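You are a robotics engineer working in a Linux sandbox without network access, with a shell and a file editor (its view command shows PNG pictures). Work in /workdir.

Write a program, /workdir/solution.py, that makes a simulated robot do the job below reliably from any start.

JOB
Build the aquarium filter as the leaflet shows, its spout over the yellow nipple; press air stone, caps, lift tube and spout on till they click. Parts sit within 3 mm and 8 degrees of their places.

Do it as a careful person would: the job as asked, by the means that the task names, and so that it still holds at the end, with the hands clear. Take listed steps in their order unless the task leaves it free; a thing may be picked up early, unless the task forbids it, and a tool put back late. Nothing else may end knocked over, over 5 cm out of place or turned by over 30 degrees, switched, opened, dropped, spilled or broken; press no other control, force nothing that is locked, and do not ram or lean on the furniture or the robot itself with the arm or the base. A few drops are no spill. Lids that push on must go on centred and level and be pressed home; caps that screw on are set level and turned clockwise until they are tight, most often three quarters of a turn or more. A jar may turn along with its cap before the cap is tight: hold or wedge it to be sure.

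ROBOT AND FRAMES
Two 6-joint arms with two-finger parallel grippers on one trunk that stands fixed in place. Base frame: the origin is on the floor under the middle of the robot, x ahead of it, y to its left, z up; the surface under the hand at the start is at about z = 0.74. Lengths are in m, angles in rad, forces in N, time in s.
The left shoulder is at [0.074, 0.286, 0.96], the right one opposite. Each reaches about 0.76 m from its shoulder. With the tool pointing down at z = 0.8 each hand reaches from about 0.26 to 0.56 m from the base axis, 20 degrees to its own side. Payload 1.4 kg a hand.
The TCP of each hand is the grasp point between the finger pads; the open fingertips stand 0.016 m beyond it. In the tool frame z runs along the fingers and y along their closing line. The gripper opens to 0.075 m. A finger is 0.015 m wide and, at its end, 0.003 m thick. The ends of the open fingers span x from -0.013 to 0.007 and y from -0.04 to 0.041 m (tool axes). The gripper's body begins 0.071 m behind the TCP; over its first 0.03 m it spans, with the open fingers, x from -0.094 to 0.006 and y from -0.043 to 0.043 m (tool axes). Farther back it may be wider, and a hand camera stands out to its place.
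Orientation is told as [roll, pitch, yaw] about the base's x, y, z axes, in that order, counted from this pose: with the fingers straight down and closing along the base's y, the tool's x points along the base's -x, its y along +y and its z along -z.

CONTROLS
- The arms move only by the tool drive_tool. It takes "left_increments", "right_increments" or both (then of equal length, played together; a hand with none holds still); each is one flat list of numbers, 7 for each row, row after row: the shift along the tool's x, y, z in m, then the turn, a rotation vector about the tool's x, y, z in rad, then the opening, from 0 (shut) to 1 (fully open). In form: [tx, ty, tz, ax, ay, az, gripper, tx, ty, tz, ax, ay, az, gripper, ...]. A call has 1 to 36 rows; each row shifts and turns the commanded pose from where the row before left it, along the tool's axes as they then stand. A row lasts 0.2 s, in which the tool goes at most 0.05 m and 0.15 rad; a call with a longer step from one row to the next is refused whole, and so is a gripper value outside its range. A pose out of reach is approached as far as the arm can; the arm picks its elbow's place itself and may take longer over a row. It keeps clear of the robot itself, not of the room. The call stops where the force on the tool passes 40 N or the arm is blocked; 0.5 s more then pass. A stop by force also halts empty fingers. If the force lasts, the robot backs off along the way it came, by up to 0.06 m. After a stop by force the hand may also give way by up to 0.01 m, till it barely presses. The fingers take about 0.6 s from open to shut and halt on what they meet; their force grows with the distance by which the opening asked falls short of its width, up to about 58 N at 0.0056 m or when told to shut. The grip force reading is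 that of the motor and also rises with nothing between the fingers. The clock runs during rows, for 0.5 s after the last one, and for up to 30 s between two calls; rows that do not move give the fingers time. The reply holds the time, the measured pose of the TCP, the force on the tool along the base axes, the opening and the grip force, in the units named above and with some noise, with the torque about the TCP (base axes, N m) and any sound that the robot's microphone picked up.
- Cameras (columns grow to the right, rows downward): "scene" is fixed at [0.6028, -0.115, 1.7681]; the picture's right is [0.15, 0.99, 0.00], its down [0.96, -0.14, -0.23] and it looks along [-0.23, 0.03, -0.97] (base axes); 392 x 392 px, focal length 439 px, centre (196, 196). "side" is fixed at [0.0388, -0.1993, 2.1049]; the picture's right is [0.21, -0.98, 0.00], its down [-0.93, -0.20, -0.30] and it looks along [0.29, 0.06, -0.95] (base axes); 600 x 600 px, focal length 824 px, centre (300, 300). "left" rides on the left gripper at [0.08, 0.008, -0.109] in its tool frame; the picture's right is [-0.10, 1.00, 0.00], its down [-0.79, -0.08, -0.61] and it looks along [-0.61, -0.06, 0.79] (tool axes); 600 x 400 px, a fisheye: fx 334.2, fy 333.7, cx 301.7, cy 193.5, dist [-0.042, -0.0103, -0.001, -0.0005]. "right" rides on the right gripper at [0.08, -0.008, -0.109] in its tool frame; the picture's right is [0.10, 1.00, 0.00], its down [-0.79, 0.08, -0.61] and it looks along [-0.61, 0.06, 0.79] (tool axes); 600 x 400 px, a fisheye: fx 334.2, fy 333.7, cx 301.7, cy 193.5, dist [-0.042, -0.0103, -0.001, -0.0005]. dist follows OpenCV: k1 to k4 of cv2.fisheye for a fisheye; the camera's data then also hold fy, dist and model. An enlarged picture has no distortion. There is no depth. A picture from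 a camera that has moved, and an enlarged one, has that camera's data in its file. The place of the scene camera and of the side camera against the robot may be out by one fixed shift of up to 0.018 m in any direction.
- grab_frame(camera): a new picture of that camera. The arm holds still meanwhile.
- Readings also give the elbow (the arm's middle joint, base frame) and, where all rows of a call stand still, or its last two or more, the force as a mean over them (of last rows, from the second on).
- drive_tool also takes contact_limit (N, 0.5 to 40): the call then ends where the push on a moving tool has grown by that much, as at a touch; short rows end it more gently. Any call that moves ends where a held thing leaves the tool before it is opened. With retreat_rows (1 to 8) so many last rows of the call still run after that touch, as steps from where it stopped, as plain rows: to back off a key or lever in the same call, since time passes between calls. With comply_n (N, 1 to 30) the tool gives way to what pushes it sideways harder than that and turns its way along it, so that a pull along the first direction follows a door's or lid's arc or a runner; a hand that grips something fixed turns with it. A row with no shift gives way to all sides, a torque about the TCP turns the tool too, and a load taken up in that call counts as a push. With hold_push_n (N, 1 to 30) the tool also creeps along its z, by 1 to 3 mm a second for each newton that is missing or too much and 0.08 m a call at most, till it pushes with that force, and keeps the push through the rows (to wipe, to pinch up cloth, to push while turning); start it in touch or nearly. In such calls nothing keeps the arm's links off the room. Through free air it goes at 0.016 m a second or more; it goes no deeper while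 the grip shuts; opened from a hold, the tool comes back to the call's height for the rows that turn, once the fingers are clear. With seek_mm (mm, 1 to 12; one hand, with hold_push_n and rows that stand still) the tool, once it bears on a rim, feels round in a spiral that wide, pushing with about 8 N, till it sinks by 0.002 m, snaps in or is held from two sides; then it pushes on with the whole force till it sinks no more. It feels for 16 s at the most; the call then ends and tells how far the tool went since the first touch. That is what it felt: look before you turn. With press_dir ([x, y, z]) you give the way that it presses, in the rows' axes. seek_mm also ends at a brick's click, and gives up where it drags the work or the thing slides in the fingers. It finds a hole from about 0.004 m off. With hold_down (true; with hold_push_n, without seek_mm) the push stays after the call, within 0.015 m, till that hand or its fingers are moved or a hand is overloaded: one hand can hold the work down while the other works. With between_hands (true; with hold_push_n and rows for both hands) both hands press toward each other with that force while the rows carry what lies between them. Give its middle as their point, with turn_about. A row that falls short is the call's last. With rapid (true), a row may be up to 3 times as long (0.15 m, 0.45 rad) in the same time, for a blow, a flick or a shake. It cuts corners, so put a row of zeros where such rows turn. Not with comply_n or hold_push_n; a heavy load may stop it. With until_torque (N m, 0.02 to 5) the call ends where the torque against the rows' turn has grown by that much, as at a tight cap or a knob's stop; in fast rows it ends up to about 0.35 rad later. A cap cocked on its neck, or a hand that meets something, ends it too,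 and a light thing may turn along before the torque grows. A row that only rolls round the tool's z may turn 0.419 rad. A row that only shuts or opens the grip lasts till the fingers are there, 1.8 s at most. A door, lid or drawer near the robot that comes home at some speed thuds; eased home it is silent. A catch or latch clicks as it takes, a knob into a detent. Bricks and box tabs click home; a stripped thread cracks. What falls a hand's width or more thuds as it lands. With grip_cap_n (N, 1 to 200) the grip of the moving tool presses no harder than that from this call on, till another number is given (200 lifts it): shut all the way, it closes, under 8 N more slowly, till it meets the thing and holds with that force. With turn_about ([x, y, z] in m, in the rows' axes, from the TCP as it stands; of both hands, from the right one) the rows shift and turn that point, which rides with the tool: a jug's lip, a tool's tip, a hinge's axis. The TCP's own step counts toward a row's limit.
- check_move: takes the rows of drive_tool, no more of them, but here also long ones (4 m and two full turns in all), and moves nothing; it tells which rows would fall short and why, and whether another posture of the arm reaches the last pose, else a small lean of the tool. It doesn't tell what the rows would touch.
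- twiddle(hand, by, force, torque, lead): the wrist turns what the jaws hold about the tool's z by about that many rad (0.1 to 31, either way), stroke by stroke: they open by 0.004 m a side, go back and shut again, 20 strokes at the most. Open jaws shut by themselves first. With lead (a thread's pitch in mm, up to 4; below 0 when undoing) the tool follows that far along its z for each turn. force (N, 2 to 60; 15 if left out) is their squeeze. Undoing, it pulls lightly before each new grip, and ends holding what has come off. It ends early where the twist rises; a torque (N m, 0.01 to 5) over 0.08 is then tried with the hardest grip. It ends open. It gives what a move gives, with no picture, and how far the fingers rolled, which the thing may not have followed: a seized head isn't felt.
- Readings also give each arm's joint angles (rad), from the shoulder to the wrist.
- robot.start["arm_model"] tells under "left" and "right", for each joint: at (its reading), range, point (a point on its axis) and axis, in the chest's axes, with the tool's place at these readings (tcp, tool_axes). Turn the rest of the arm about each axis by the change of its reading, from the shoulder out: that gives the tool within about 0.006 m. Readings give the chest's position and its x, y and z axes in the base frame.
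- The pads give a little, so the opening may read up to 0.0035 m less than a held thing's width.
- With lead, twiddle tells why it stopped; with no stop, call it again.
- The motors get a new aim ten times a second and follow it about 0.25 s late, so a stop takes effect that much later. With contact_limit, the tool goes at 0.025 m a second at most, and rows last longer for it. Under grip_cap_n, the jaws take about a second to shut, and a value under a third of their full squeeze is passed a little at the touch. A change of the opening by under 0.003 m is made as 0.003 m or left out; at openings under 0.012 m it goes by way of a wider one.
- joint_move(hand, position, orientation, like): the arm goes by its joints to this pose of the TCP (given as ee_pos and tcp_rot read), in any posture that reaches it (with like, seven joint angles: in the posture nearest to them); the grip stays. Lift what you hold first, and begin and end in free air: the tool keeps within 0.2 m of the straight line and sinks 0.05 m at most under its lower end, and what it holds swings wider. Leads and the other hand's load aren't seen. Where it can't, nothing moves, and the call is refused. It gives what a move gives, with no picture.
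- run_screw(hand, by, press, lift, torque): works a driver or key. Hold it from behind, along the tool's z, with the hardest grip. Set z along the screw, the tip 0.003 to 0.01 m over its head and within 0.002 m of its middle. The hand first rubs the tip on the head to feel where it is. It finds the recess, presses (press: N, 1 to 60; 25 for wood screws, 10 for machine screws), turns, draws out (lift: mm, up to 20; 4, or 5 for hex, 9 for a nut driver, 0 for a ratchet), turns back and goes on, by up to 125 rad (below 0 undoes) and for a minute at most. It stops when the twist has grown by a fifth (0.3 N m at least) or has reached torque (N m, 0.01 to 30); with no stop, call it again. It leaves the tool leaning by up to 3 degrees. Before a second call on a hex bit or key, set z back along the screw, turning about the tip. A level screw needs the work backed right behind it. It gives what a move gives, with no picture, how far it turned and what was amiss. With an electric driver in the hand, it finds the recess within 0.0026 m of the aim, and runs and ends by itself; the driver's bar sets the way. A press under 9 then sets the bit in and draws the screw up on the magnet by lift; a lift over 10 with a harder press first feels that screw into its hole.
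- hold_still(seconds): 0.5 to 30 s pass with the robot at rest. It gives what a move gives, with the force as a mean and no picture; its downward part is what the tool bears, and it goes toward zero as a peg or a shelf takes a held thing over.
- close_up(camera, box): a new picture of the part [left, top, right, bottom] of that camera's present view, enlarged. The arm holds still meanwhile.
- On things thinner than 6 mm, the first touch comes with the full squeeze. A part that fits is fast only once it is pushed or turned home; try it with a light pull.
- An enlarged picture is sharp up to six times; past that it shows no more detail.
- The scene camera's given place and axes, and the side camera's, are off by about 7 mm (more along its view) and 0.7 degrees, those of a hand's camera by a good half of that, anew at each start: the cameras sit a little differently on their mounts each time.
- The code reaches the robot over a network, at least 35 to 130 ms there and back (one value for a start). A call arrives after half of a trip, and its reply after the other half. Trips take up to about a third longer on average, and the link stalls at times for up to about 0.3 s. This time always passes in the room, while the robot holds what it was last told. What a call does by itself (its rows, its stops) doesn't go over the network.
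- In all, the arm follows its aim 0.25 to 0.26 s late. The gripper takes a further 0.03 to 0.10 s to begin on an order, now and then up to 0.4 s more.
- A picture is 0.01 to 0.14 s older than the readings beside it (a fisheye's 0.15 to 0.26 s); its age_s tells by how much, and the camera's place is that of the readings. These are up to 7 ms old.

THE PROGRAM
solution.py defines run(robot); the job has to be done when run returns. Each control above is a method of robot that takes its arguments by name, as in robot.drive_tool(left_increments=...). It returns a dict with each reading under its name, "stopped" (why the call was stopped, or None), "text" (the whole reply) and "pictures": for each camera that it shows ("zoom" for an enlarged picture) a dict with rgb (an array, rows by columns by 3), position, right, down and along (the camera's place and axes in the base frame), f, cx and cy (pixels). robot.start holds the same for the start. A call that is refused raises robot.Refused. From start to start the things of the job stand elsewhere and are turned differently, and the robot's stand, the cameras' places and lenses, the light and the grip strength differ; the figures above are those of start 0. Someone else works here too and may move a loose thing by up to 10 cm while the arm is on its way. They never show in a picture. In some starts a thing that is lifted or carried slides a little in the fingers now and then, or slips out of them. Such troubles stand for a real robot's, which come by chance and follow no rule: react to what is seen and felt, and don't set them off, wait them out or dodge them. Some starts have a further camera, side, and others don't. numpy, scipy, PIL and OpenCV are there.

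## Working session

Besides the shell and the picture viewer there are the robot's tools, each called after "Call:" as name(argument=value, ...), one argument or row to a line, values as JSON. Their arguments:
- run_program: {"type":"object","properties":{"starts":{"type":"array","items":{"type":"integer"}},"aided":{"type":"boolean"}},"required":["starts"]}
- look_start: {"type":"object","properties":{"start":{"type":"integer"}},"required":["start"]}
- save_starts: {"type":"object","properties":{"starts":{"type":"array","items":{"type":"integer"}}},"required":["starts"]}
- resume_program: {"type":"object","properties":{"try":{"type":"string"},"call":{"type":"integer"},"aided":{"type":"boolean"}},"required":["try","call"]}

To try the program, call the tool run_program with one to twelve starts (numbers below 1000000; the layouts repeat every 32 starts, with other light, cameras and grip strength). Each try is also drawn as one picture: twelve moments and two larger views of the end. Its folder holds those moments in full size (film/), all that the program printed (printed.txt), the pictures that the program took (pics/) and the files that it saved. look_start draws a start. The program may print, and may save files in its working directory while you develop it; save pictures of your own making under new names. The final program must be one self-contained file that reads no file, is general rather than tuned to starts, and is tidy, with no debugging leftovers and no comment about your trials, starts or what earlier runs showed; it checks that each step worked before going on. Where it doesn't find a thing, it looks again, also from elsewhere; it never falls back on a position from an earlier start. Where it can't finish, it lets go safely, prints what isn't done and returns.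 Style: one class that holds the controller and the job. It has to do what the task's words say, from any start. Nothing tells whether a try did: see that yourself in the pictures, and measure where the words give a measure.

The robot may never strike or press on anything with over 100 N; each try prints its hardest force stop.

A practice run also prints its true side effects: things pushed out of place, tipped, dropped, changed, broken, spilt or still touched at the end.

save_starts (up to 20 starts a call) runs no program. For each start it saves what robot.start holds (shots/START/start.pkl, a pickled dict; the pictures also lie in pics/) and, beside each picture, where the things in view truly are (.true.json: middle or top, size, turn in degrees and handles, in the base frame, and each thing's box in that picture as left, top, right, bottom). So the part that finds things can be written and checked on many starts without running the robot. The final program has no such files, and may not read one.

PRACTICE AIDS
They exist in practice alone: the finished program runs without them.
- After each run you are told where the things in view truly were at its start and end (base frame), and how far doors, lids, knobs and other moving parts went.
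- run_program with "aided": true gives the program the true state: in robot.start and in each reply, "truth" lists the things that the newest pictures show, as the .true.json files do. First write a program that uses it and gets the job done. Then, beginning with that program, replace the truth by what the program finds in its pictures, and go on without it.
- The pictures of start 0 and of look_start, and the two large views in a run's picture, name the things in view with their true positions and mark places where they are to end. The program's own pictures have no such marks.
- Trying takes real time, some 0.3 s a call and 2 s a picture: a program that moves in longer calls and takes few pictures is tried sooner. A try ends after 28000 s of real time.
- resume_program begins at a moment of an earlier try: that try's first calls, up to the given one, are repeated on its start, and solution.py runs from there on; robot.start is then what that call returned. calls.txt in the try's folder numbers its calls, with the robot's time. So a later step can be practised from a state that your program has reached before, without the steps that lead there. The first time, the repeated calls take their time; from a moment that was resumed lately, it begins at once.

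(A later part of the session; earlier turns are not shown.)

Call:
run_program(
  starts=[125,126,127,128,129,130,131,132,133,134,136,137],
)

```text
start 125: the program ran to its end; ended at 1115 s after 655 calls; force stops 0; side effects: none; picture: runs/031_start125/film.png
truly, at the start (base frame, m): green media cup middle [0.354, -0.003, 0.758], turned 64.0 degrees; ceramic filter ring middle [0.626, 0.141, 0.752], turned -146.0 degrees; green cup lid middle [0.385, 0.13, 0.747], turned -167.0 degrees; coarse black sponge middle [0.529, 0.217, 0.757], turned -163.0 degrees; fine blue sponge middle [0.525, -0.019, 0.752], turned 139.0 degrees; green media cup middle [0.556, -0.431, 0.758], turned 133.0 degrees; ceramic filter ring middle [0.535, -0.133, 0.752], turned -162.0 degrees; green cup lid middle [0.279, -0.398, 0.747], turned -32.0 degrees; coarse black sponge middle [0.461, -0.404, 0.757], turned -34.0 degrees; fine blue sponge middle [0.303, -0.191, 0.752], turned -43.0 degrees; black end cap middle [0.247, 0.093, 0.748], turned -53.0 degrees; black end cap middle [0.55, -0.263, 0.748], turned 47.0 degrees; blue air stone middle [0.459, 0.062, 0.747], turned -175.0 degrees; clear lift tube middle [0.493, -0.233, 0.755], turned 89.0 degrees; green outlet spout middle [0.288, -0.085, 0.755], turned 103.0 degrees; lavender soap middle [0.3, 0.355, 0.75], turned -86.0 degrees
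truly, at the end (base frame, m): green media cup middle [0.43, -0.099, 0.78], turned 82.0 degrees; ceramic filter ring middle [0.43, -0.1, 0.778], turned 158.0 degrees; green cup lid middle [0.431, -0.1, 0.799], turned 162.0 degrees; coarse black sponge middle [0.43, -0.1, 0.823], turned 173.0 degrees; fine blue sponge middle [0.43, -0.1, 0.853], turned 169.0 degrees; green media cup middle [0.43, -0.22, 0.78], turned 151.0 degrees; ceramic filter ring middle [0.43, -0.22, 0.778], turned -145.0 degrees; green cup lid middle [0.431, -0.219, 0.799], turned 43.0 degrees; coarse black sponge middle [0.43, -0.219, 0.823], turned -17.0 degrees; fine blue sponge middle [0.431, -0.22, 0.853], turned -69.0 degrees; black end cap middle [0.43, -0.1, 0.876], turned -100.0 degrees; black end cap middle [0.43, -0.22, 0.876], turned 58.0 degrees; blue air stone middle [0.43, -0.16, 0.789], turned 140.0 degrees; clear lift tube middle [0.43, -0.16, 0.835], turned -105.0 degrees; green outlet spout middle [0.42, -0.16, 0.915], turned -89.0 degrees; red mailer right front ear middle [0.274, 0.555, 0.741], turned to -0.0 degrees (shut 90.0, open 0.0)
truly, parts that move: red mailer right front ear turns from 90 (shut) to 0 (open) degrees: -0 at the start, -0 to -0 on the way, -0 at the end
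Trying again: the ring slipped out.
The filter is built.

start 126: the program ran to its end; ended at 2317 s after 1147 calls; force stops 0; side effects: none; picture: runs/031_start126/film.png
truly, at the start (base frame, m): green media cup middle [0.351, -0.067, 0.758], turned 173.0 degrees; ceramic filter ring middle [0.549, 0.348, 0.752], turned -132.0 degrees; green cup lid middle [0.444, 0.201, 0.747], turned 102.0 degrees; coarse black sponge middle [0.553, 0.244, 0.757], turned -30.0 degrees; fine blue sponge middle [0.382, 0.284, 0.752], turned 74.0 degrees; green media cup middle [0.569, -0.239, 0.758], turned 113.0 degrees; ceramic filter ring middle [0.469, -0.159, 0.752], turned -105.0 degrees; green cup lid middle [0.352, -0.155, 0.747], turned 59.0 degrees; coarse black sponge middle [0.313, -0.276, 0.757], turned 177.0 degrees; fine blue sponge middle [0.586, -0.025, 0.752], turned 111.0 degrees; black end cap middle [0.4, 0.015, 0.748], turned 94.0 degrees; black end cap middle [0.404, -0.231, 0.748], turned 146.0 degrees; blue air stone middle [0.489, -0.25, 0.747], turned 120.0 degrees; clear lift tube middle [0.351, 0.066, 0.755], turned 91.0 degrees; green outlet spout middle [0.691, -0.225, 0.755], turned 35.0 degrees; lavender soap middle [0.35, 0.555, 0.75], turned -86.0 degrees
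truly, at the end (base frame, m): green media cup middle [0.479, 0.1, 0.78], turned -167.0 degrees; green cup lid middle [0.48, 0.1, 0.799], turned 87.0 degrees; coarse black sponge middle [0.48, 0.101, 0.823], turned -46.0 degrees; fine blue sponge middle [0.48, 0.1, 0.853], turned 55.0 degrees; green media cup middle [0.48, -0.02, 0.78], turned 115.0 degrees; green cup lid middle [0.48, -0.02, 0.799], turned 58.0 degrees; coarse black sponge middle [0.48, -0.02, 0.823], turned -137.0 degrees; fine blue sponge middle [0.48, -0.02, 0.853], turned 71.0 degrees; black end cap middle [0.48, 0.1, 0.876], turned 63.0 degrees; black end cap middle [0.48, -0.02, 0.876], turned 165.0 degrees; blue air stone middle [0.48, 0.04, 0.789], turned -172.0 degrees; clear lift tube middle [0.48, 0.04, 0.835], turned -151.0 degrees; green outlet spout middle [0.47, 0.04, 0.915], turned -88.0 degrees; lavender soap middle [0.35, 0.555, 0.75], turned -86.0 degrees; marigold seed box middle [0.45, 0.555, 0.749], turned -86.0 degrees
truly, parts that move: red mailer right inner wall turns from 90 (shut) to 0 (open) degrees: 0 at the start, 0 to 0 on the way, 0 at the end
Trying again: the ring is not on the base.
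Trying again: the ring is not on the base.
Trying again: the ring is not on the base.
Trying again: the ring is not on the base.
Trying again: the ring is not on the base.
Trying again: the ring is not on the base.
Trying again: the cap is not seen in the hand.
The filter is built.

start 127: the program ran to its end; ended at 1107 s after 635 calls; force stops 0; side effects: none; picture: runs/031_start127/film.png
truly, at the start (base frame, m): green media cup middle [0.379, 0.14, 0.758], turned -90.0 degrees; ceramic filter ring middle [0.3, 0.082, 0.752], turned -123.0 degrees; green cup lid middle [0.525, 0.324, 0.747], turned -35.0 degrees; coarse black sponge middle [0.659, 0.26, 0.757], turned 17.0 degrees; fine blue sponge middle [0.293, 0.184, 0.752], turned 33.0 degrees; green media cup middle [0.463, -0.203, 0.758], turned -65.0 degrees; ceramic filter ring middle [0.345, -0.264, 0.752], turned 115.0 degrees; green cup lid middle [0.563, -0.228, 0.747], turned -148.0 degrees; coarse black sponge middle [0.539, -0.318, 0.757], turned 179.0 degrees; fine blue sponge middle [0.379, -0.179, 0.752], turned -97.0 degrees; black end cap middle [0.381, -0.012, 0.748], turned -177.0 degrees; black end cap middle [0.29, -0.042, 0.748], turned 92.0 degrees; blue air stone middle [0.385, 0.073, 0.747], turned -62.0 degrees; clear lift tube middle [0.499, 0.154, 0.755], turned -31.0 degrees; green outlet spout middle [0.375, 0.271, 0.755], turned -144.0 degrees; lavender soap middle [0.35, 0.505, 0.75], turned -86.0 degrees
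truly, at the end (base frame, m): green media cup middle [0.479, 0.05, 0.78], turned -91.0 degrees; ceramic filter ring middle [0.479, 0.05, 0.778], turned -95.0 degrees; green cup lid middle [0.479, 0.051, 0.799], turned -62.0 degrees; coarse black sponge middle [0.48, 0.05, 0.823], turned 11.0 degrees; fine blue sponge middle [0.479, 0.05, 0.853], turned 3.0 degrees; green media cup middle [0.48, -0.07, 0.78], turned -64.0 degrees; ceramic filter ring middle [0.481, -0.07, 0.778], turned 130.0 degrees; green cup lid middle [0.48, -0.071, 0.799], turned -135.0 degrees; coarse black sponge middle [0.48, -0.07, 0.823], turned 166.0 degrees; fine blue sponge middle [0.48, -0.07, 0.853], turned -102.0 degrees; black end cap middle [0.48, 0.05, 0.876], turned 168.0 degrees; black end cap middle [0.48, -0.07, 0.876], turned 62.0 degrees; blue air stone middle [0.48, -0.01, 0.789], turned -146.0 degrees; clear lift tube middle [0.48, -0.01, 0.835], turned -145.0 degrees; green outlet spout middle [0.47, -0.01, 0.915], turned -89.0 degrees; lavender soap middle [0.35, 0.505, 0.75], turned -86.0 degrees
The filter is built.

start 128: the program ran to its end; ended at 983 s after 593 calls; force stops 0; side effects: none; picture: runs/031_start128/film.png
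truly, at the start (base frame, m): green media cup middle [0.549, 0.071, 0.758], turned -92.0 degrees; ceramic filter ring middle [0.341, 0.164, 0.752], turned 55.0 degrees; green cup lid middle [0.599, 0.232, 0.747], turned -97.0 degrees; coarse black sponge middle [0.383, -0.101, 0.757], turned -92.0 degrees; fine blue sponge middle [0.465, 0.075, 0.752], turned -55.0 degrees; green media cup middle [0.36, -0.417, 0.758], turned -64.0 degrees; ceramic filter ring middle [0.593, -0.179, 0.752], turned -88.0 degrees; green cup lid middle [0.27, 0.076, 0.747], turned -74.0 degrees; coarse black sponge middle [0.315, -0.214, 0.757], turned 158.0 degrees; fine blue sponge middle [0.333, -0.306, 0.752], turned -83.0 degrees; black end cap middle [0.36, 0.028, 0.748], turned -26.0 degrees; black end cap middle [0.584, -0.241, 0.748], turned -56.0 degrees; blue air stone middle [0.405, -0.324, 0.747], turned 0.0 degrees; clear lift tube middle [0.49, -0.309, 0.755], turned -75.0 degrees; green outlet spout middle [0.575, -0.345, 0.755], turned 158.0 degrees; lavender soap middle [0.35, 0.405, 0.75], turned -86.0 degrees
truly, at the end (base frame, m): green media cup middle [0.48, -0.05, 0.78], turned -107.0 degrees; green cup lid middle [0.48, -0.05, 0.799], turned -147.0 degrees; coarse black sponge middle [0.48, -0.05, 0.823], turned -107.0 degrees; fine blue sponge middle [0.48, -0.05, 0.853], turned -58.0 degrees; green media cup middle [0.48, -0.17, 0.78], turned -31.0 degrees; ceramic filter ring middle [0.48, -0.17, 0.778], turned -118.0 degrees; green cup lid middle [0.479, -0.17, 0.799], turned -122.0 degrees; coarse black sponge middle [0.48, -0.169, 0.823], turned 138.0 degrees; fine blue sponge middle [0.48, -0.171, 0.853], turned -61.0 degrees; black end cap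 middle [0.48, -0.05, 0.876], turned -72.0 degrees; black end cap middle [0.48, -0.17, 0.876], turned -60.0 degrees; blue air stone middle [0.48, -0.11, 0.789], turned 146.0 degrees; clear lift tube middle [0.48, -0.11, 0.835], turned -180.0 degrees; green outlet spout middle [0.47, -0.11, 0.915], turned -90.0 degrees; marigold seed box middle [0.45, 0.405, 0.749], turned -86.0 degrees; red mailer right back ear middle [0.498, 0.605, 0.741], turned to 0.0 degrees (shut 90.0, open 0.0)
truly, parts that move: red mailer right back ear turns from 90 (shut) to 0 (open) degrees: 0 at the start, 0 to 0 on the way, 0 at the end
The filter is built.

start 129: the program ran to its end; ended at 1032 s after 631 calls; force stops 0; side effects: none; picture: runs/031_start129/film.png
truly, at the start (base frame, m): green media cup middle [0.584, 0.224, 0.758], turned -94.0 degrees; ceramic filter ring middle [0.696, 0.173, 0.752], turned 48.0 degrees; green cup lid middle [0.349, 0.078, 0.747], turned 125.0 degrees; coarse black sponge middle [0.581, 0.005, 0.757], turned 153.0 degrees; fine blue sponge middle [0.476, 0.161, 0.752], turned 42.0 degrees; green media cup middle [0.57, -0.433, 0.758], turned 65.0 degrees; ceramic filter ring middle [0.376, -0.213, 0.752], turned 8.0 degrees; green cup lid middle [0.377, -0.338, 0.747], turned 148.0 degrees; coarse black sponge middle [0.349, -0.434, 0.757], turned 124.0 degrees; fine blue sponge middle [0.493, -0.325, 0.752], turned -60.0 degrees; black end cap middle [0.402, -0.001, 0.748], turned -178.0 degrees; black end cap middle [0.299, -0.353, 0.748], turned 62.0 degrees; blue air stone middle [0.326, 0.168, 0.747], turned 6.0 degrees; clear lift tube middle [0.32, -0.089, 0.755], turned 109.0 degrees; green outlet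 spout middle [0.46, -0.434, 0.755], turned -3.0 degrees; weighted filter base middle [0.48, -0.11, 0.81], turned -90.0 degrees
truly, at the end (base frame, m): green media cup middle [0.479, -0.05, 0.78], turned -125.0 degrees; ceramic filter ring middle [0.479, -0.17, 0.778], turned 16.0 degrees; green cup lid middle [0.48, -0.05, 0.799], turned 110.0 degrees; coarse black sponge middle [0.479, -0.05, 0.823], turned 151.0 degrees; fine blue sponge middle [0.48, -0.05, 0.853], turned 22.0 degrees; green media cup middle [0.48, -0.17, 0.78], turned 106.0 degrees; ceramic filter ring middle [0.479, -0.05, 0.778], turned 25.0 degrees; green cup lid middle [0.48, -0.17, 0.799], turned 165.0 degrees; coarse black sponge middle [0.48, -0.171, 0.823], turned 137.0 degrees; fine blue sponge middle [0.48, -0.17, 0.853], turned -52.0 degrees; black end cap middle [0.48, -0.05, 0.876], turned 167.0 degrees; black end cap middle [0.48, -0.17, 0.876], turned 93.0 degrees; blue air stone middle [0.48, -0.11, 0.789], turned 150.0 degrees; clear lift tube middle [0.48, -0.11, 0.835], turned -75.0 degrees; green outlet spout middle [0.47, -0.11, 0.915], turned -90.0 degrees; lavender soap middle [0.35, 0.405, 0.75], turned -86.0 degrees
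Trying again: the ring is not where it was.
The filter is built.

start 130: the program ran to its end; ended at 1015 s after 605 calls; force stops 0; side effects: none; picture: runs/031_start130/film.png
truly, at the start (base frame, m): green media cup middle [0.581, 0.113, 0.758], turned 14.0 degrees; ceramic filter ring middle [0.457, 0.351, 0.752], turned 27.0 degrees; green cup lid middle [0.327, 0.392, 0.747], turned 48.0 degrees; coarse black sponge middle [0.393, 0.063, 0.757], turned -3.0 degrees; fine blue sponge middle [0.466, 0.429, 0.752], turned -100.0 degrees; green media cup middle [0.514, -0.046, 0.758], turned -2.0 degrees; ceramic filter ring middle [0.332, -0.235, 0.752], turned -48.0 degrees; green cup lid middle [0.279, 0.189, 0.747], turned -152.0 degrees; coarse black sponge middle [0.483, -0.226, 0.757], turned 105.0 degrees; fine blue sponge middle [0.502, -0.122, 0.752], turned -164.0 degrees; black end cap middle [0.38, -0.005, 0.748], turned 108.0 degrees; black end cap middle [0.299, -0.146, 0.748], turned 29.0 degrees; blue air stone middle [0.395, 0.338, 0.747], turned 140.0 degrees; clear lift tube middle [0.272, 0.108, 0.754], turned -139.0 degrees; green outlet spout middle [0.601, -0.172, 0.755], turned 13.0 degrees; weighted filter base middle [0.48, 0.09, 0.81], turned -90.0 degrees
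truly, at the end (base frame, m): green media cup middle [0.48, 0.15, 0.78], turned 62.0 degrees; ceramic filter ring middle [0.479, 0.15, 0.778], turned -3.0 degrees; green cup lid middle [0.479, 0.15, 0.799], turned 20.0 degrees; coarse black sponge middle [0.48, 0.151, 0.823], turned 4.0 degrees; fine blue sponge middle [0.479, 0.15, 0.853], turned -145.0 degrees; green media cup middle [0.48, 0.03, 0.78], turned -14.0 degrees; ceramic filter ring middle [0.48, 0.03, 0.778], turned -34.0 degrees; green cup lid middle [0.48, 0.03, 0.799], turned 148.0 degrees; coarse black sponge middle [0.48, 0.03, 0.823], turned 141.0 degrees; fine blue sponge middle [0.48, 0.03, 0.853], turned -132.0 degrees; black end cap middle [0.48, 0.15, 0.876], turned 138.0 degrees; black end cap middle [0.48, 0.03, 0.876], turned 45.0 degrees; blue air stone middle [0.48, 0.09, 0.789], turned -179.0 degrees; clear lift tube middle [0.48, 0.09, 0.835], turned -179.0 degrees; green outlet spout middle [0.47, 0.09, 0.915], turned -90.0 degrees; lavender soap middle [0.35, 0.605, 0.75], turned -86.0 degrees
The filter is built.

start 131: the program ran to its end; ended at 1104 s after 660 calls; force stops 0; side effects: none; picture: runs/031_start131/film.png
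truly, at the start (base frame, m): green media cup middle [0.362, 0.143, 0.758], turned -94.0 degrees; ceramic filter ring middle [0.575, 0.287, 0.752], turned 92.0 degrees; green cup lid middle [0.451, 0.183, 0.747], turned -38.0 degrees; coarse black sponge middle [0.617, 0.067, 0.757], turned 4.0 degrees; fine blue sponge middle [0.45, 0.365, 0.752], turned 44.0 degrees; green media cup middle [0.711, -0.326, 0.758], turned 138.0 degrees; ceramic filter ring middle [0.542, -0.177, 0.752], turned 172.0 degrees; green cup lid middle [0.517, -0.303, 0.747], turned -4.0 degrees; coarse black sponge middle [0.43, -0.159, 0.757], turned 132.0 degrees; fine blue sponge middle [0.618, -0.177, 0.752], turned 102.0 degrees; black end cap middle [0.361, 0.244, 0.748], turned -7.0 degrees; black end cap middle [0.384, -0.265, 0.748], turned 119.0 degrees; blue air stone middle [0.418, -0.051, 0.747], turned 141.0 degrees; clear lift tube middle [0.676, 0.268, 0.755], turned -86.0 degrees; green outlet spout middle [0.411, 0.056, 0.755], turned 115.0 degrees; weighted filter base middle [0.53, -0.01, 0.81], turned -90.0 degrees
truly, at the end (base frame, m): green media cup middle [0.53, 0.05, 0.78], turned -94.0 degrees; ceramic filter ring middle [0.529, 0.05, 0.778], turned 65.0 degrees; green cup lid middle [0.53, 0.05, 0.799], turned -45.0 degrees; coarse black sponge middle [0.53, 0.05, 0.823], turned -17.0 degrees; fine blue sponge middle [0.53, 0.05, 0.853], turned 3.0 degrees; green media cup middle [0.529, -0.07, 0.78], turned 137.0 degrees; ceramic filter ring middle [0.53, -0.069, 0.778], turned -171.0 degrees; green cup lid middle [0.53, -0.07, 0.799], turned 28.0 degrees; coarse black sponge middle [0.53, -0.07, 0.823], turned 140.0 degrees; fine blue sponge middle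 [0.53, -0.07, 0.853], turned 112.0 degrees; black end cap middle [0.53, 0.05, 0.876], turned -21.0 degrees; black end cap middle [0.53, -0.07, 0.876], turned 134.0 degrees; blue air stone middle [0.53, -0.01, 0.789], turned 146.0 degrees; clear lift tube middle [0.53, -0.01, 0.835], turned 138.0 degrees; green outlet spout middle [0.52, -0.01, 0.915], turned -90.0 degrees; lavender soap middle [0.4, 0.505, 0.75], turned -86.0 degrees
The filter is built.

start 132: the program ran to its end; ended at 1056 s after 624 calls; force stops 0; side effects: none; picture: runs/031_start132/film.png
truly, at the start (base frame, m): green media cup middle [0.373, 0.013, 0.758], turned 152.0 degrees; ceramic filter ring middle [0.497, 0.312, 0.752], turned 31.0 degrees; green cup lid middle [0.285, 0.003, 0.747], turned 94.0 degrees; coarse black sponge middle [0.673, 0.376, 0.757], turned 22.0 degrees; fine blue sponge middle [0.366, 0.122, 0.752], turned -78.0 degrees; green media cup middle [0.568, -0.312, 0.758], turned 149.0 degrees; ceramic filter ring middle [0.396, -0.144, 0.752], turned 61.0 degrees; green cup lid middle [0.313, -0.23, 0.747], turned 67.0 degrees; coarse black sponge middle [0.451, -0.284, 0.757], turned 104.0 degrees; fine blue sponge middle [0.508, -0.186, 0.752], turned 91.0 degrees; black end cap middle [0.538, -0.093, 0.748], turned -15.0 degrees; black end cap middle [0.752, -0.221, 0.748], turned 118.0 degrees; blue air stone middle [0.42, -0.21, 0.747], turned 12.0 degrees; clear lift tube middle [0.475, 0.209, 0.755], turned -12.0 degrees; green outlet spout middle [0.573, -0.019, 0.755], turned -161.0 degrees; weighted filter base middle [0.48, 0.04, 0.81], turned -90.0 degrees
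truly, at the end (base frame, m): green media cup middle [0.479, 0.1, 0.78], turned -177.0 degrees; ceramic filter ring middle [0.479, 0.1, 0.778], turned -4.0 degrees; green cup lid middle [0.479, 0.1, 0.799], turned 138.0 degrees; coarse black sponge middle [0.48, 0.1, 0.823], turned -15.0 degrees; fine blue sponge middle [0.479, 0.1, 0.853], turned -101.0 degrees; green media cup middle [0.479, -0.019, 0.78], turned 177.0 degrees; ceramic filter ring middle [0.48, -0.019, 0.778], turned 56.0 degrees; green cup lid middle [0.479, -0.02, 0.799], turned 54.0 degrees; coarse black sponge middle [0.48, -0.019, 0.823], turned 145.0 degrees; fine blue sponge middle [0.48, -0.02, 0.853], turned 105.0 degrees; black end cap middle [0.48, 0.1, 0.876], turned 0.0 degrees; black end cap middle [0.48, -0.02, 0.876], turned 87.0 degrees; blue air stone middle [0.48, 0.04, 0.789], turned 149.0 degrees; clear lift tube middle [0.48, 0.04, 0.835], turned 180.0 degrees; green outlet spout middle [0.47, 0.04, 0.915], turned -90.0 degrees; lavender soap middle [0.35, 0.555, 0.75], turned -86.0 degrees
The filter is built.

start 133: the program ran to its end; ended at 1054 s after 630 calls; force stops 0; side effects: none; picture: runs/031_start133/film.png
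truly, at the start (base frame, m): green media cup middle [0.373, 0.274, 0.758], turned -82.0 degrees; ceramic filter ring middle [0.365, 0.119, 0.752], turned 154.0 degrees; green cup lid middle [0.31, -0.037, 0.747], turned 67.0 degrees; coarse black sponge middle [0.592, 0.226, 0.757], turned -16.0 degrees; fine blue sponge middle [0.562, 0.367, 0.752], turned -50.0 degrees; green media cup middle [0.546, -0.159, 0.758], turned -94.0 degrees; ceramic filter ring middle [0.409, -0.136, 0.752], turned 180.0 degrees; green cup lid middle [0.316, -0.265, 0.747], turned -81.0 degrees; coarse black sponge middle [0.448, -0.228, 0.757], turned -55.0 degrees; fine blue sponge middle [0.638, -0.282, 0.752], turned 143.0 degrees; black end cap middle [0.483, -0.118, 0.748], turned 162.0 degrees; black end cap middle [0.317, -0.135, 0.748], turned -163.0 degrees; blue air stone middle [0.484, 0.201, 0.747], turned -21.0 degrees; clear lift tube middle [0.477, 0.341, 0.755], turned 88.0 degrees; green outlet spout middle [0.581, 0.106, 0.755], turned -126.0 degrees; lavender soap middle [0.35, 0.555, 0.75], turned -86.0 degrees
truly, at the end (base frame, m): green media cup middle [0.48, 0.1, 0.78], turned -81.0 degrees; ceramic filter ring middle [0.48, 0.1, 0.778], turned 163.0 degrees; green cup lid middle [0.48, 0.1, 0.799], turned 110.0 degrees; coarse black sponge middle [0.481, 0.1, 0.823], turned -34.0 degrees; fine blue sponge middle [0.48, 0.1, 0.853], turned -77.0 degrees; green media cup middle [0.48, -0.02, 0.78], turned -119.0 degrees; ceramic filter ring middle [0.481, -0.02, 0.778], turned -179.0 degrees; green cup lid middle [0.48, -0.019, 0.799], turned -97.0 degrees; coarse black sponge middle [0.48, -0.02, 0.823], turned -44.0 degrees; fine blue sponge middle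 [0.48, -0.02, 0.853], turned 168.0 degrees; black end cap middle [0.48, 0.1, 0.876], turned -167.0 degrees; black end cap middle [0.48, -0.02, 0.876], turned -180.0 degrees; blue air stone middle [0.48, 0.04, 0.789], turned -149.0 degrees; clear lift tube middle [0.48, 0.04, 0.835], turned 120.0 degrees; green outlet spout middle [0.47, 0.04, 0.915], turned -91.0 degrees; lavender soap middle [0.35, 0.555, 0.75], turned -86.0 degrees
The filter is built.

start 134: the program ran to its end; ended at 1196 s after 727 calls; force stops 0; side effects: none; picture: runs/031_start134/film.png
truly, at the start (base frame, m): green media cup middle [0.466, 0.257, 0.758], turned 105.0 degrees; ceramic filter ring middle [0.557, 0.303, 0.752], turned 102.0 degrees; green cup lid middle [0.409, 0.042, 0.747], turned -123.0 degrees; coarse black sponge middle [0.414, 0.138, 0.757], turned 170.0 degrees; fine blue sponge middle [0.615, 0.153, 0.752], turned -137.0 degrees; green media cup middle [0.419, -0.091, 0.758], turned 32.0 degrees; ceramic filter ring middle [0.391, -0.187, 0.752], turned 149.0 degrees; green cup lid middle [0.762, -0.345, 0.747], turned 53.0 degrees; coarse black sponge middle [0.576, -0.231, 0.757], turned -87.0 degrees; fine blue sponge middle [0.435, -0.363, 0.752], turned -69.0 degrees; black end cap middle [0.518, 0.117, 0.748], turned 53.0 degrees; black end cap middle [0.355, -0.292, 0.748], turned -67.0 degrees; blue air stone middle [0.346, 0.161, 0.747], turned 110.0 degrees; clear lift tube middle [0.585, 0.112, 0.755], turned 109.0 degrees; green outlet spout middle [0.629, -0.122, 0.755], turned -15.0 degrees; lavender soap middle [0.4, 0.455, 0.75], turned -86.0 degrees
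truly, at the end (base frame, m): green media cup middle [0.53, 0.0, 0.78], turned 81.0 degrees; green cup lid middle [0.529, 0.0, 0.799], turned -140.0 degrees; coarse black sponge middle [0.529, 0.0, 0.823], turned 132.0 degrees; fine blue sponge middle [0.53, 0.0, 0.853], turned 173.0 degrees; green media cup middle [0.53, -0.121, 0.78], turned 16.0 degrees; ceramic filter ring middle [0.53, -0.12, 0.778], turned 145.0 degrees; green cup lid middle [0.529, -0.12, 0.799], turned 97.0 degrees; coarse black sponge middle [0.529, -0.12, 0.823], turned -86.0 degrees; fine blue sponge middle [0.529, -0.12, 0.853], turned -32.0 degrees; black end cap middle [0.53, 0.0, 0.876], turned 38.0 degrees; black end cap middle [0.53, -0.12, 0.876], turned -72.0 degrees; blue air stone middle [0.53, -0.06, 0.789], turned 166.0 degrees; clear lift tube middle [0.53, -0.06, 0.835], turned 16.0 degrees; green outlet spout middle [0.52, -0.06, 0.915], turned -90.0 degrees; lavender soap middle [0.4, 0.455, 0.75], turned -86.0 degrees; red mailer right front ear middle [0.374, 0.655, 0.741], turned to -0.0 degrees (shut 90.0, open 0.0)
truly, parts that move: red mailer right front ear turns from 90 (shut) to 0 (open) degrees: -0 at the start, -0 to -0 on the way, -0 at the end
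Trying again: the lid is not where it was.
Trying again: the lid is not where it was.
The filter is built.

start 136: the program ran to its end; ended at 1059 s after 622 calls; force stops 0; side effects: none; picture: runs/031_start136/film.png
truly, at the start (base frame, m): green media cup middle [0.41, 0.138, 0.758], turned -99.0 degrees; ceramic filter ring middle [0.381, -0.006, 0.752], turned 72.0 degrees; green cup lid middle [0.497, 0.151, 0.747], turned 36.0 degrees; coarse black sponge middle [0.305, 0.186, 0.757], turned -124.0 degrees; fine blue sponge middle [0.635, 0.336, 0.752], turned -146.0 degrees; green media cup middle [0.311, -0.187, 0.758], turned 172.0 degrees; ceramic filter ring middle [0.395, -0.166, 0.752], turned -81.0 degrees; green cup lid middle [0.274, -0.016, 0.747], turned -64.0 degrees; coarse black sponge middle [0.682, -0.304, 0.757], turned -118.0 degrees; fine blue sponge middle [0.544, -0.289, 0.752], turned -128.0 degrees; black end cap middle [0.611, 0.224, 0.748], turned 6.0 degrees; black end cap middle [0.565, -0.149, 0.748], turned -168.0 degrees; blue air stone middle [0.43, 0.267, 0.747], turned 71.0 degrees; clear lift tube middle [0.502, 0.268, 0.755], turned 142.0 degrees; green outlet spout middle [0.594, 0.098, 0.755], turned 95.0 degrees; lavender soap middle [0.35, 0.505, 0.75], turned -86.0 degrees
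truly, at the end (base frame, m): green media cup middle [0.48, 0.05, 0.78], turned -102.0 degrees; green cup lid middle [0.479, 0.051, 0.799], turned 17.0 degrees; coarse black sponge middle [0.48, 0.05, 0.823], turned -144.0 degrees; fine blue sponge middle [0.48, 0.05, 0.853], turned -171.0 degrees; green media cup middle [0.48, -0.07, 0.78], turned 169.0 degrees; green cup lid middle [0.48, -0.07, 0.799], turned -106.0 degrees; coarse black sponge middle [0.48, -0.07, 0.823], turned -106.0 degrees; fine blue sponge middle [0.479, -0.07, 0.853], turned -110.0 degrees; black end cap middle [0.48, 0.05, 0.876], turned -41.0 degrees; black end cap middle [0.48, -0.07, 0.876], turned -154.0 degrees; blue air stone middle [0.48, -0.01, 0.789], turned -172.0 degrees; clear lift tube middle [0.48, -0.01, 0.835], turned -150.0 degrees; green outlet spout middle [0.47, -0.01, 0.915], turned -89.0 degrees; lavender soap middle [0.35, 0.505, 0.75], turned -86.0 degrees; marigold seed box middle [0.45, 0.505, 0.749], turned -86.0 degrees; red mailer right front ear middle [0.324, 0.705, 0.741], turned to -0.0 degrees (shut 90.0, open 0.0)
truly, parts that move: red mailer right inner wall turns from 90 (shut) to 0 (open) degrees: 0 at the start, 0 to 0 on the way, 0 at the end; red mailer right front ear turns from 90 (shut) to 0 (open) degrees: -0 at the start, -0 to -0 on the way, -0 at the end
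Trying again: the blue sponge is not where it was.
The filter is built.

start 137: the program ran to its end; ended at 1009 s after 593 calls; force stops 0; side effects: none; picture: runs/031_start137/film.png
truly, at the start (base frame, m): green media cup middle [0.487, 0.304, 0.758], turned -31.0 degrees; ceramic filter ring middle [0.391, 0.352, 0.752], turned 85.0 degrees; green cup lid middle [0.289, 0.1, 0.747], turned -2.0 degrees; coarse black sponge middle [0.561, 0.172, 0.757], turned 52.0 degrees; fine blue sponge middle [0.667, 0.307, 0.752], turned 56.0 degrees; green media cup middle [0.335, -0.315, 0.758], turned -97.0 degrees; ceramic filter ring middle [0.425, -0.339, 0.752], turned 23.0 degrees; green cup lid middle [0.372, -0.141, 0.747], turned 46.0 degrees; coarse black sponge middle [0.376, -0.049, 0.757], turned 164.0 degrees; fine blue sponge middle [0.573, -0.124, 0.752], turned 13.0 degrees; black end cap middle [0.602, 0.062, 0.748], turned -8.0 degrees; black end cap middle [0.496, -0.203, 0.748], turned -169.0 degrees; blue air stone middle [0.369, 0.061, 0.747], turned 94.0 degrees; clear lift tube middle [0.388, 0.176, 0.755], turned -60.0 degrees; green outlet spout middle [0.558, -0.303, 0.755], turned -8.0 degrees; weighted filter base middle [0.48, -0.01, 0.81], turned -90.0 degrees
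truly, at the end (base frame, m): green media cup middle [0.48, 0.05, 0.78], turned -66.0 degrees; ceramic filter ring middle [0.48, 0.049, 0.778], turned 40.0 degrees; green cup lid middle [0.48, 0.05, 0.799], turned 14.0 degrees; coarse black sponge middle [0.48, 0.051, 0.823], turned 45.0 degrees; fine blue sponge middle [0.48, 0.05, 0.853], turned 3.0 degrees; green media cup middle [0.48, -0.07, 0.78], turned -96.0 degrees; ceramic filter ring middle [0.479, -0.07, 0.778], turned 61.0 degrees; green cup lid middle [0.48, -0.07, 0.799], turned 60.0 degrees; coarse black sponge middle [0.481, -0.07, 0.823], turned 146.0 degrees; fine blue sponge middle [0.48, -0.07, 0.853], turned -10.0 degrees; black end cap middle [0.48, 0.05, 0.876], turned -25.0 degrees; black end cap middle [0.48, -0.07, 0.876], turned -152.0 degrees; blue air stone middle [0.48, -0.01, 0.789], turned 150.0 degrees; clear lift tube middle [0.48, -0.01, 0.835], turned -179.0 degrees; green outlet spout middle [0.47, -0.01, 0.915], turned -89.0 degrees; lavender soap middle [0.35, 0.505, 0.75], turned -86.0 degrees
The filter is built.
```

```bash
cd /workdir; cmp solution.py old/solution_final1.py && echo same; ls runs/031_start126; ls runs/031_start126/pics | wc -l; ls runs/031_start126/film; head -c 1500 runs/031_start126/calls.txt; ls runs/031_start126/pics | head -20
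```

```text
same
calls.txt
film
film.png
pics
printed.txt
solution.py
998
00_0s.png
01_78s.png
02_169s.png
03_273s.png
04_428s.png
05_634s.png
06_915s.png
07_1130s.png
08_1338s.png
09_1654s.png
10_1972s.png
11_2317s.png
1 0.8 s joint_move
2 1.6 s joint_move
3 4.4 s drive_tool
4 7.4 s drive_tool
5 7.4 s grab_frame
6 7.5 s close_up
7 7.6 s close_up
8 7.7 s close_up
9 7.8 s close_up
10 7.8 s close_up
11 7.9 s close_up
12 8.0 s close_up
13 8.1 s close_up
14 8.1 s close_up
15 8.2 s close_up
16 8.3 s close_up
17 8.4 s close_up
18 8.4 s close_up
19 8.5 s close_up
20 8.6 s close_up
21 8.7 s close_up
22 9.0 s grab_frame
23 9.1 s close_up
24 9.2 s close_up
25 9.2 s close_up
26 9.3 s close_up
27 9.4 s close_up
28 9.5 s close_up
29 40.4 s drive_tool
30 40.4 s grab_frame
31 43.8 s drive_tool
32 43.9 s grab_frame
33 48.4 s drive_tool
34 48.5 s grab_frame
35 51.6 s drive_tool
36 51.7 s grab_frame
37 57.3 s drive_tool
38 57.4 s grab_frame
39 61.6 s drive_tool
40 61.7 s grab_frame
41 65.7 s drive_tool
42 65.8 s grab_frame
43 71.0 s drive_tool
44 74.3 s drive_tool
45 74.3 s grab_frame
46 78.3 s drive_tool
47 78.4 s grab_frame
48 83.4 s drive_tool
49 83.4 s grab_frame
50 87.4 s drive_tool
51 87.5 s grab_frame
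52 94.0 s drive_tool
53 94.0 s grab_frame
54 98.8 s drive_tool
55 98.9 s grab_frame
56 102.7 s drive_tool
57 102.8 s grab_frame
58 108.6 s drive_tool
59 142.4 s drive_tool
60 142.5 s grab_frame
61 144.7 s drive_tool
62 146.0 s drive_tool
63 146.1 s close_up
64 147.7 s drive_tool
65 149.1 s drive_tool
66 150.5 s drive_tool
67 151.6 s drive_tool
68 152.8 s drive_tool
69 154.0 s drive_tool
70 155.2 s drive_tool
71 156.3 s drive_tool
72 158.5 s drive_tool
73 160.2 s drive_tool
74 160.3 s close_up
75 169.0 s d000_left.json
000_left.png
000_right.json
000_right.png
000_scene.json
000_scene.png
000_side.json
000_side.png
006_scene.json
006_scene.png
007_zoom.json
007_zoom.png
008_zoom.json
008_zoom.png
009_zoom.json
009_zoom.png
010_zoom.json
010_zoom.png
011_zoom.json
011_zoom.png
```

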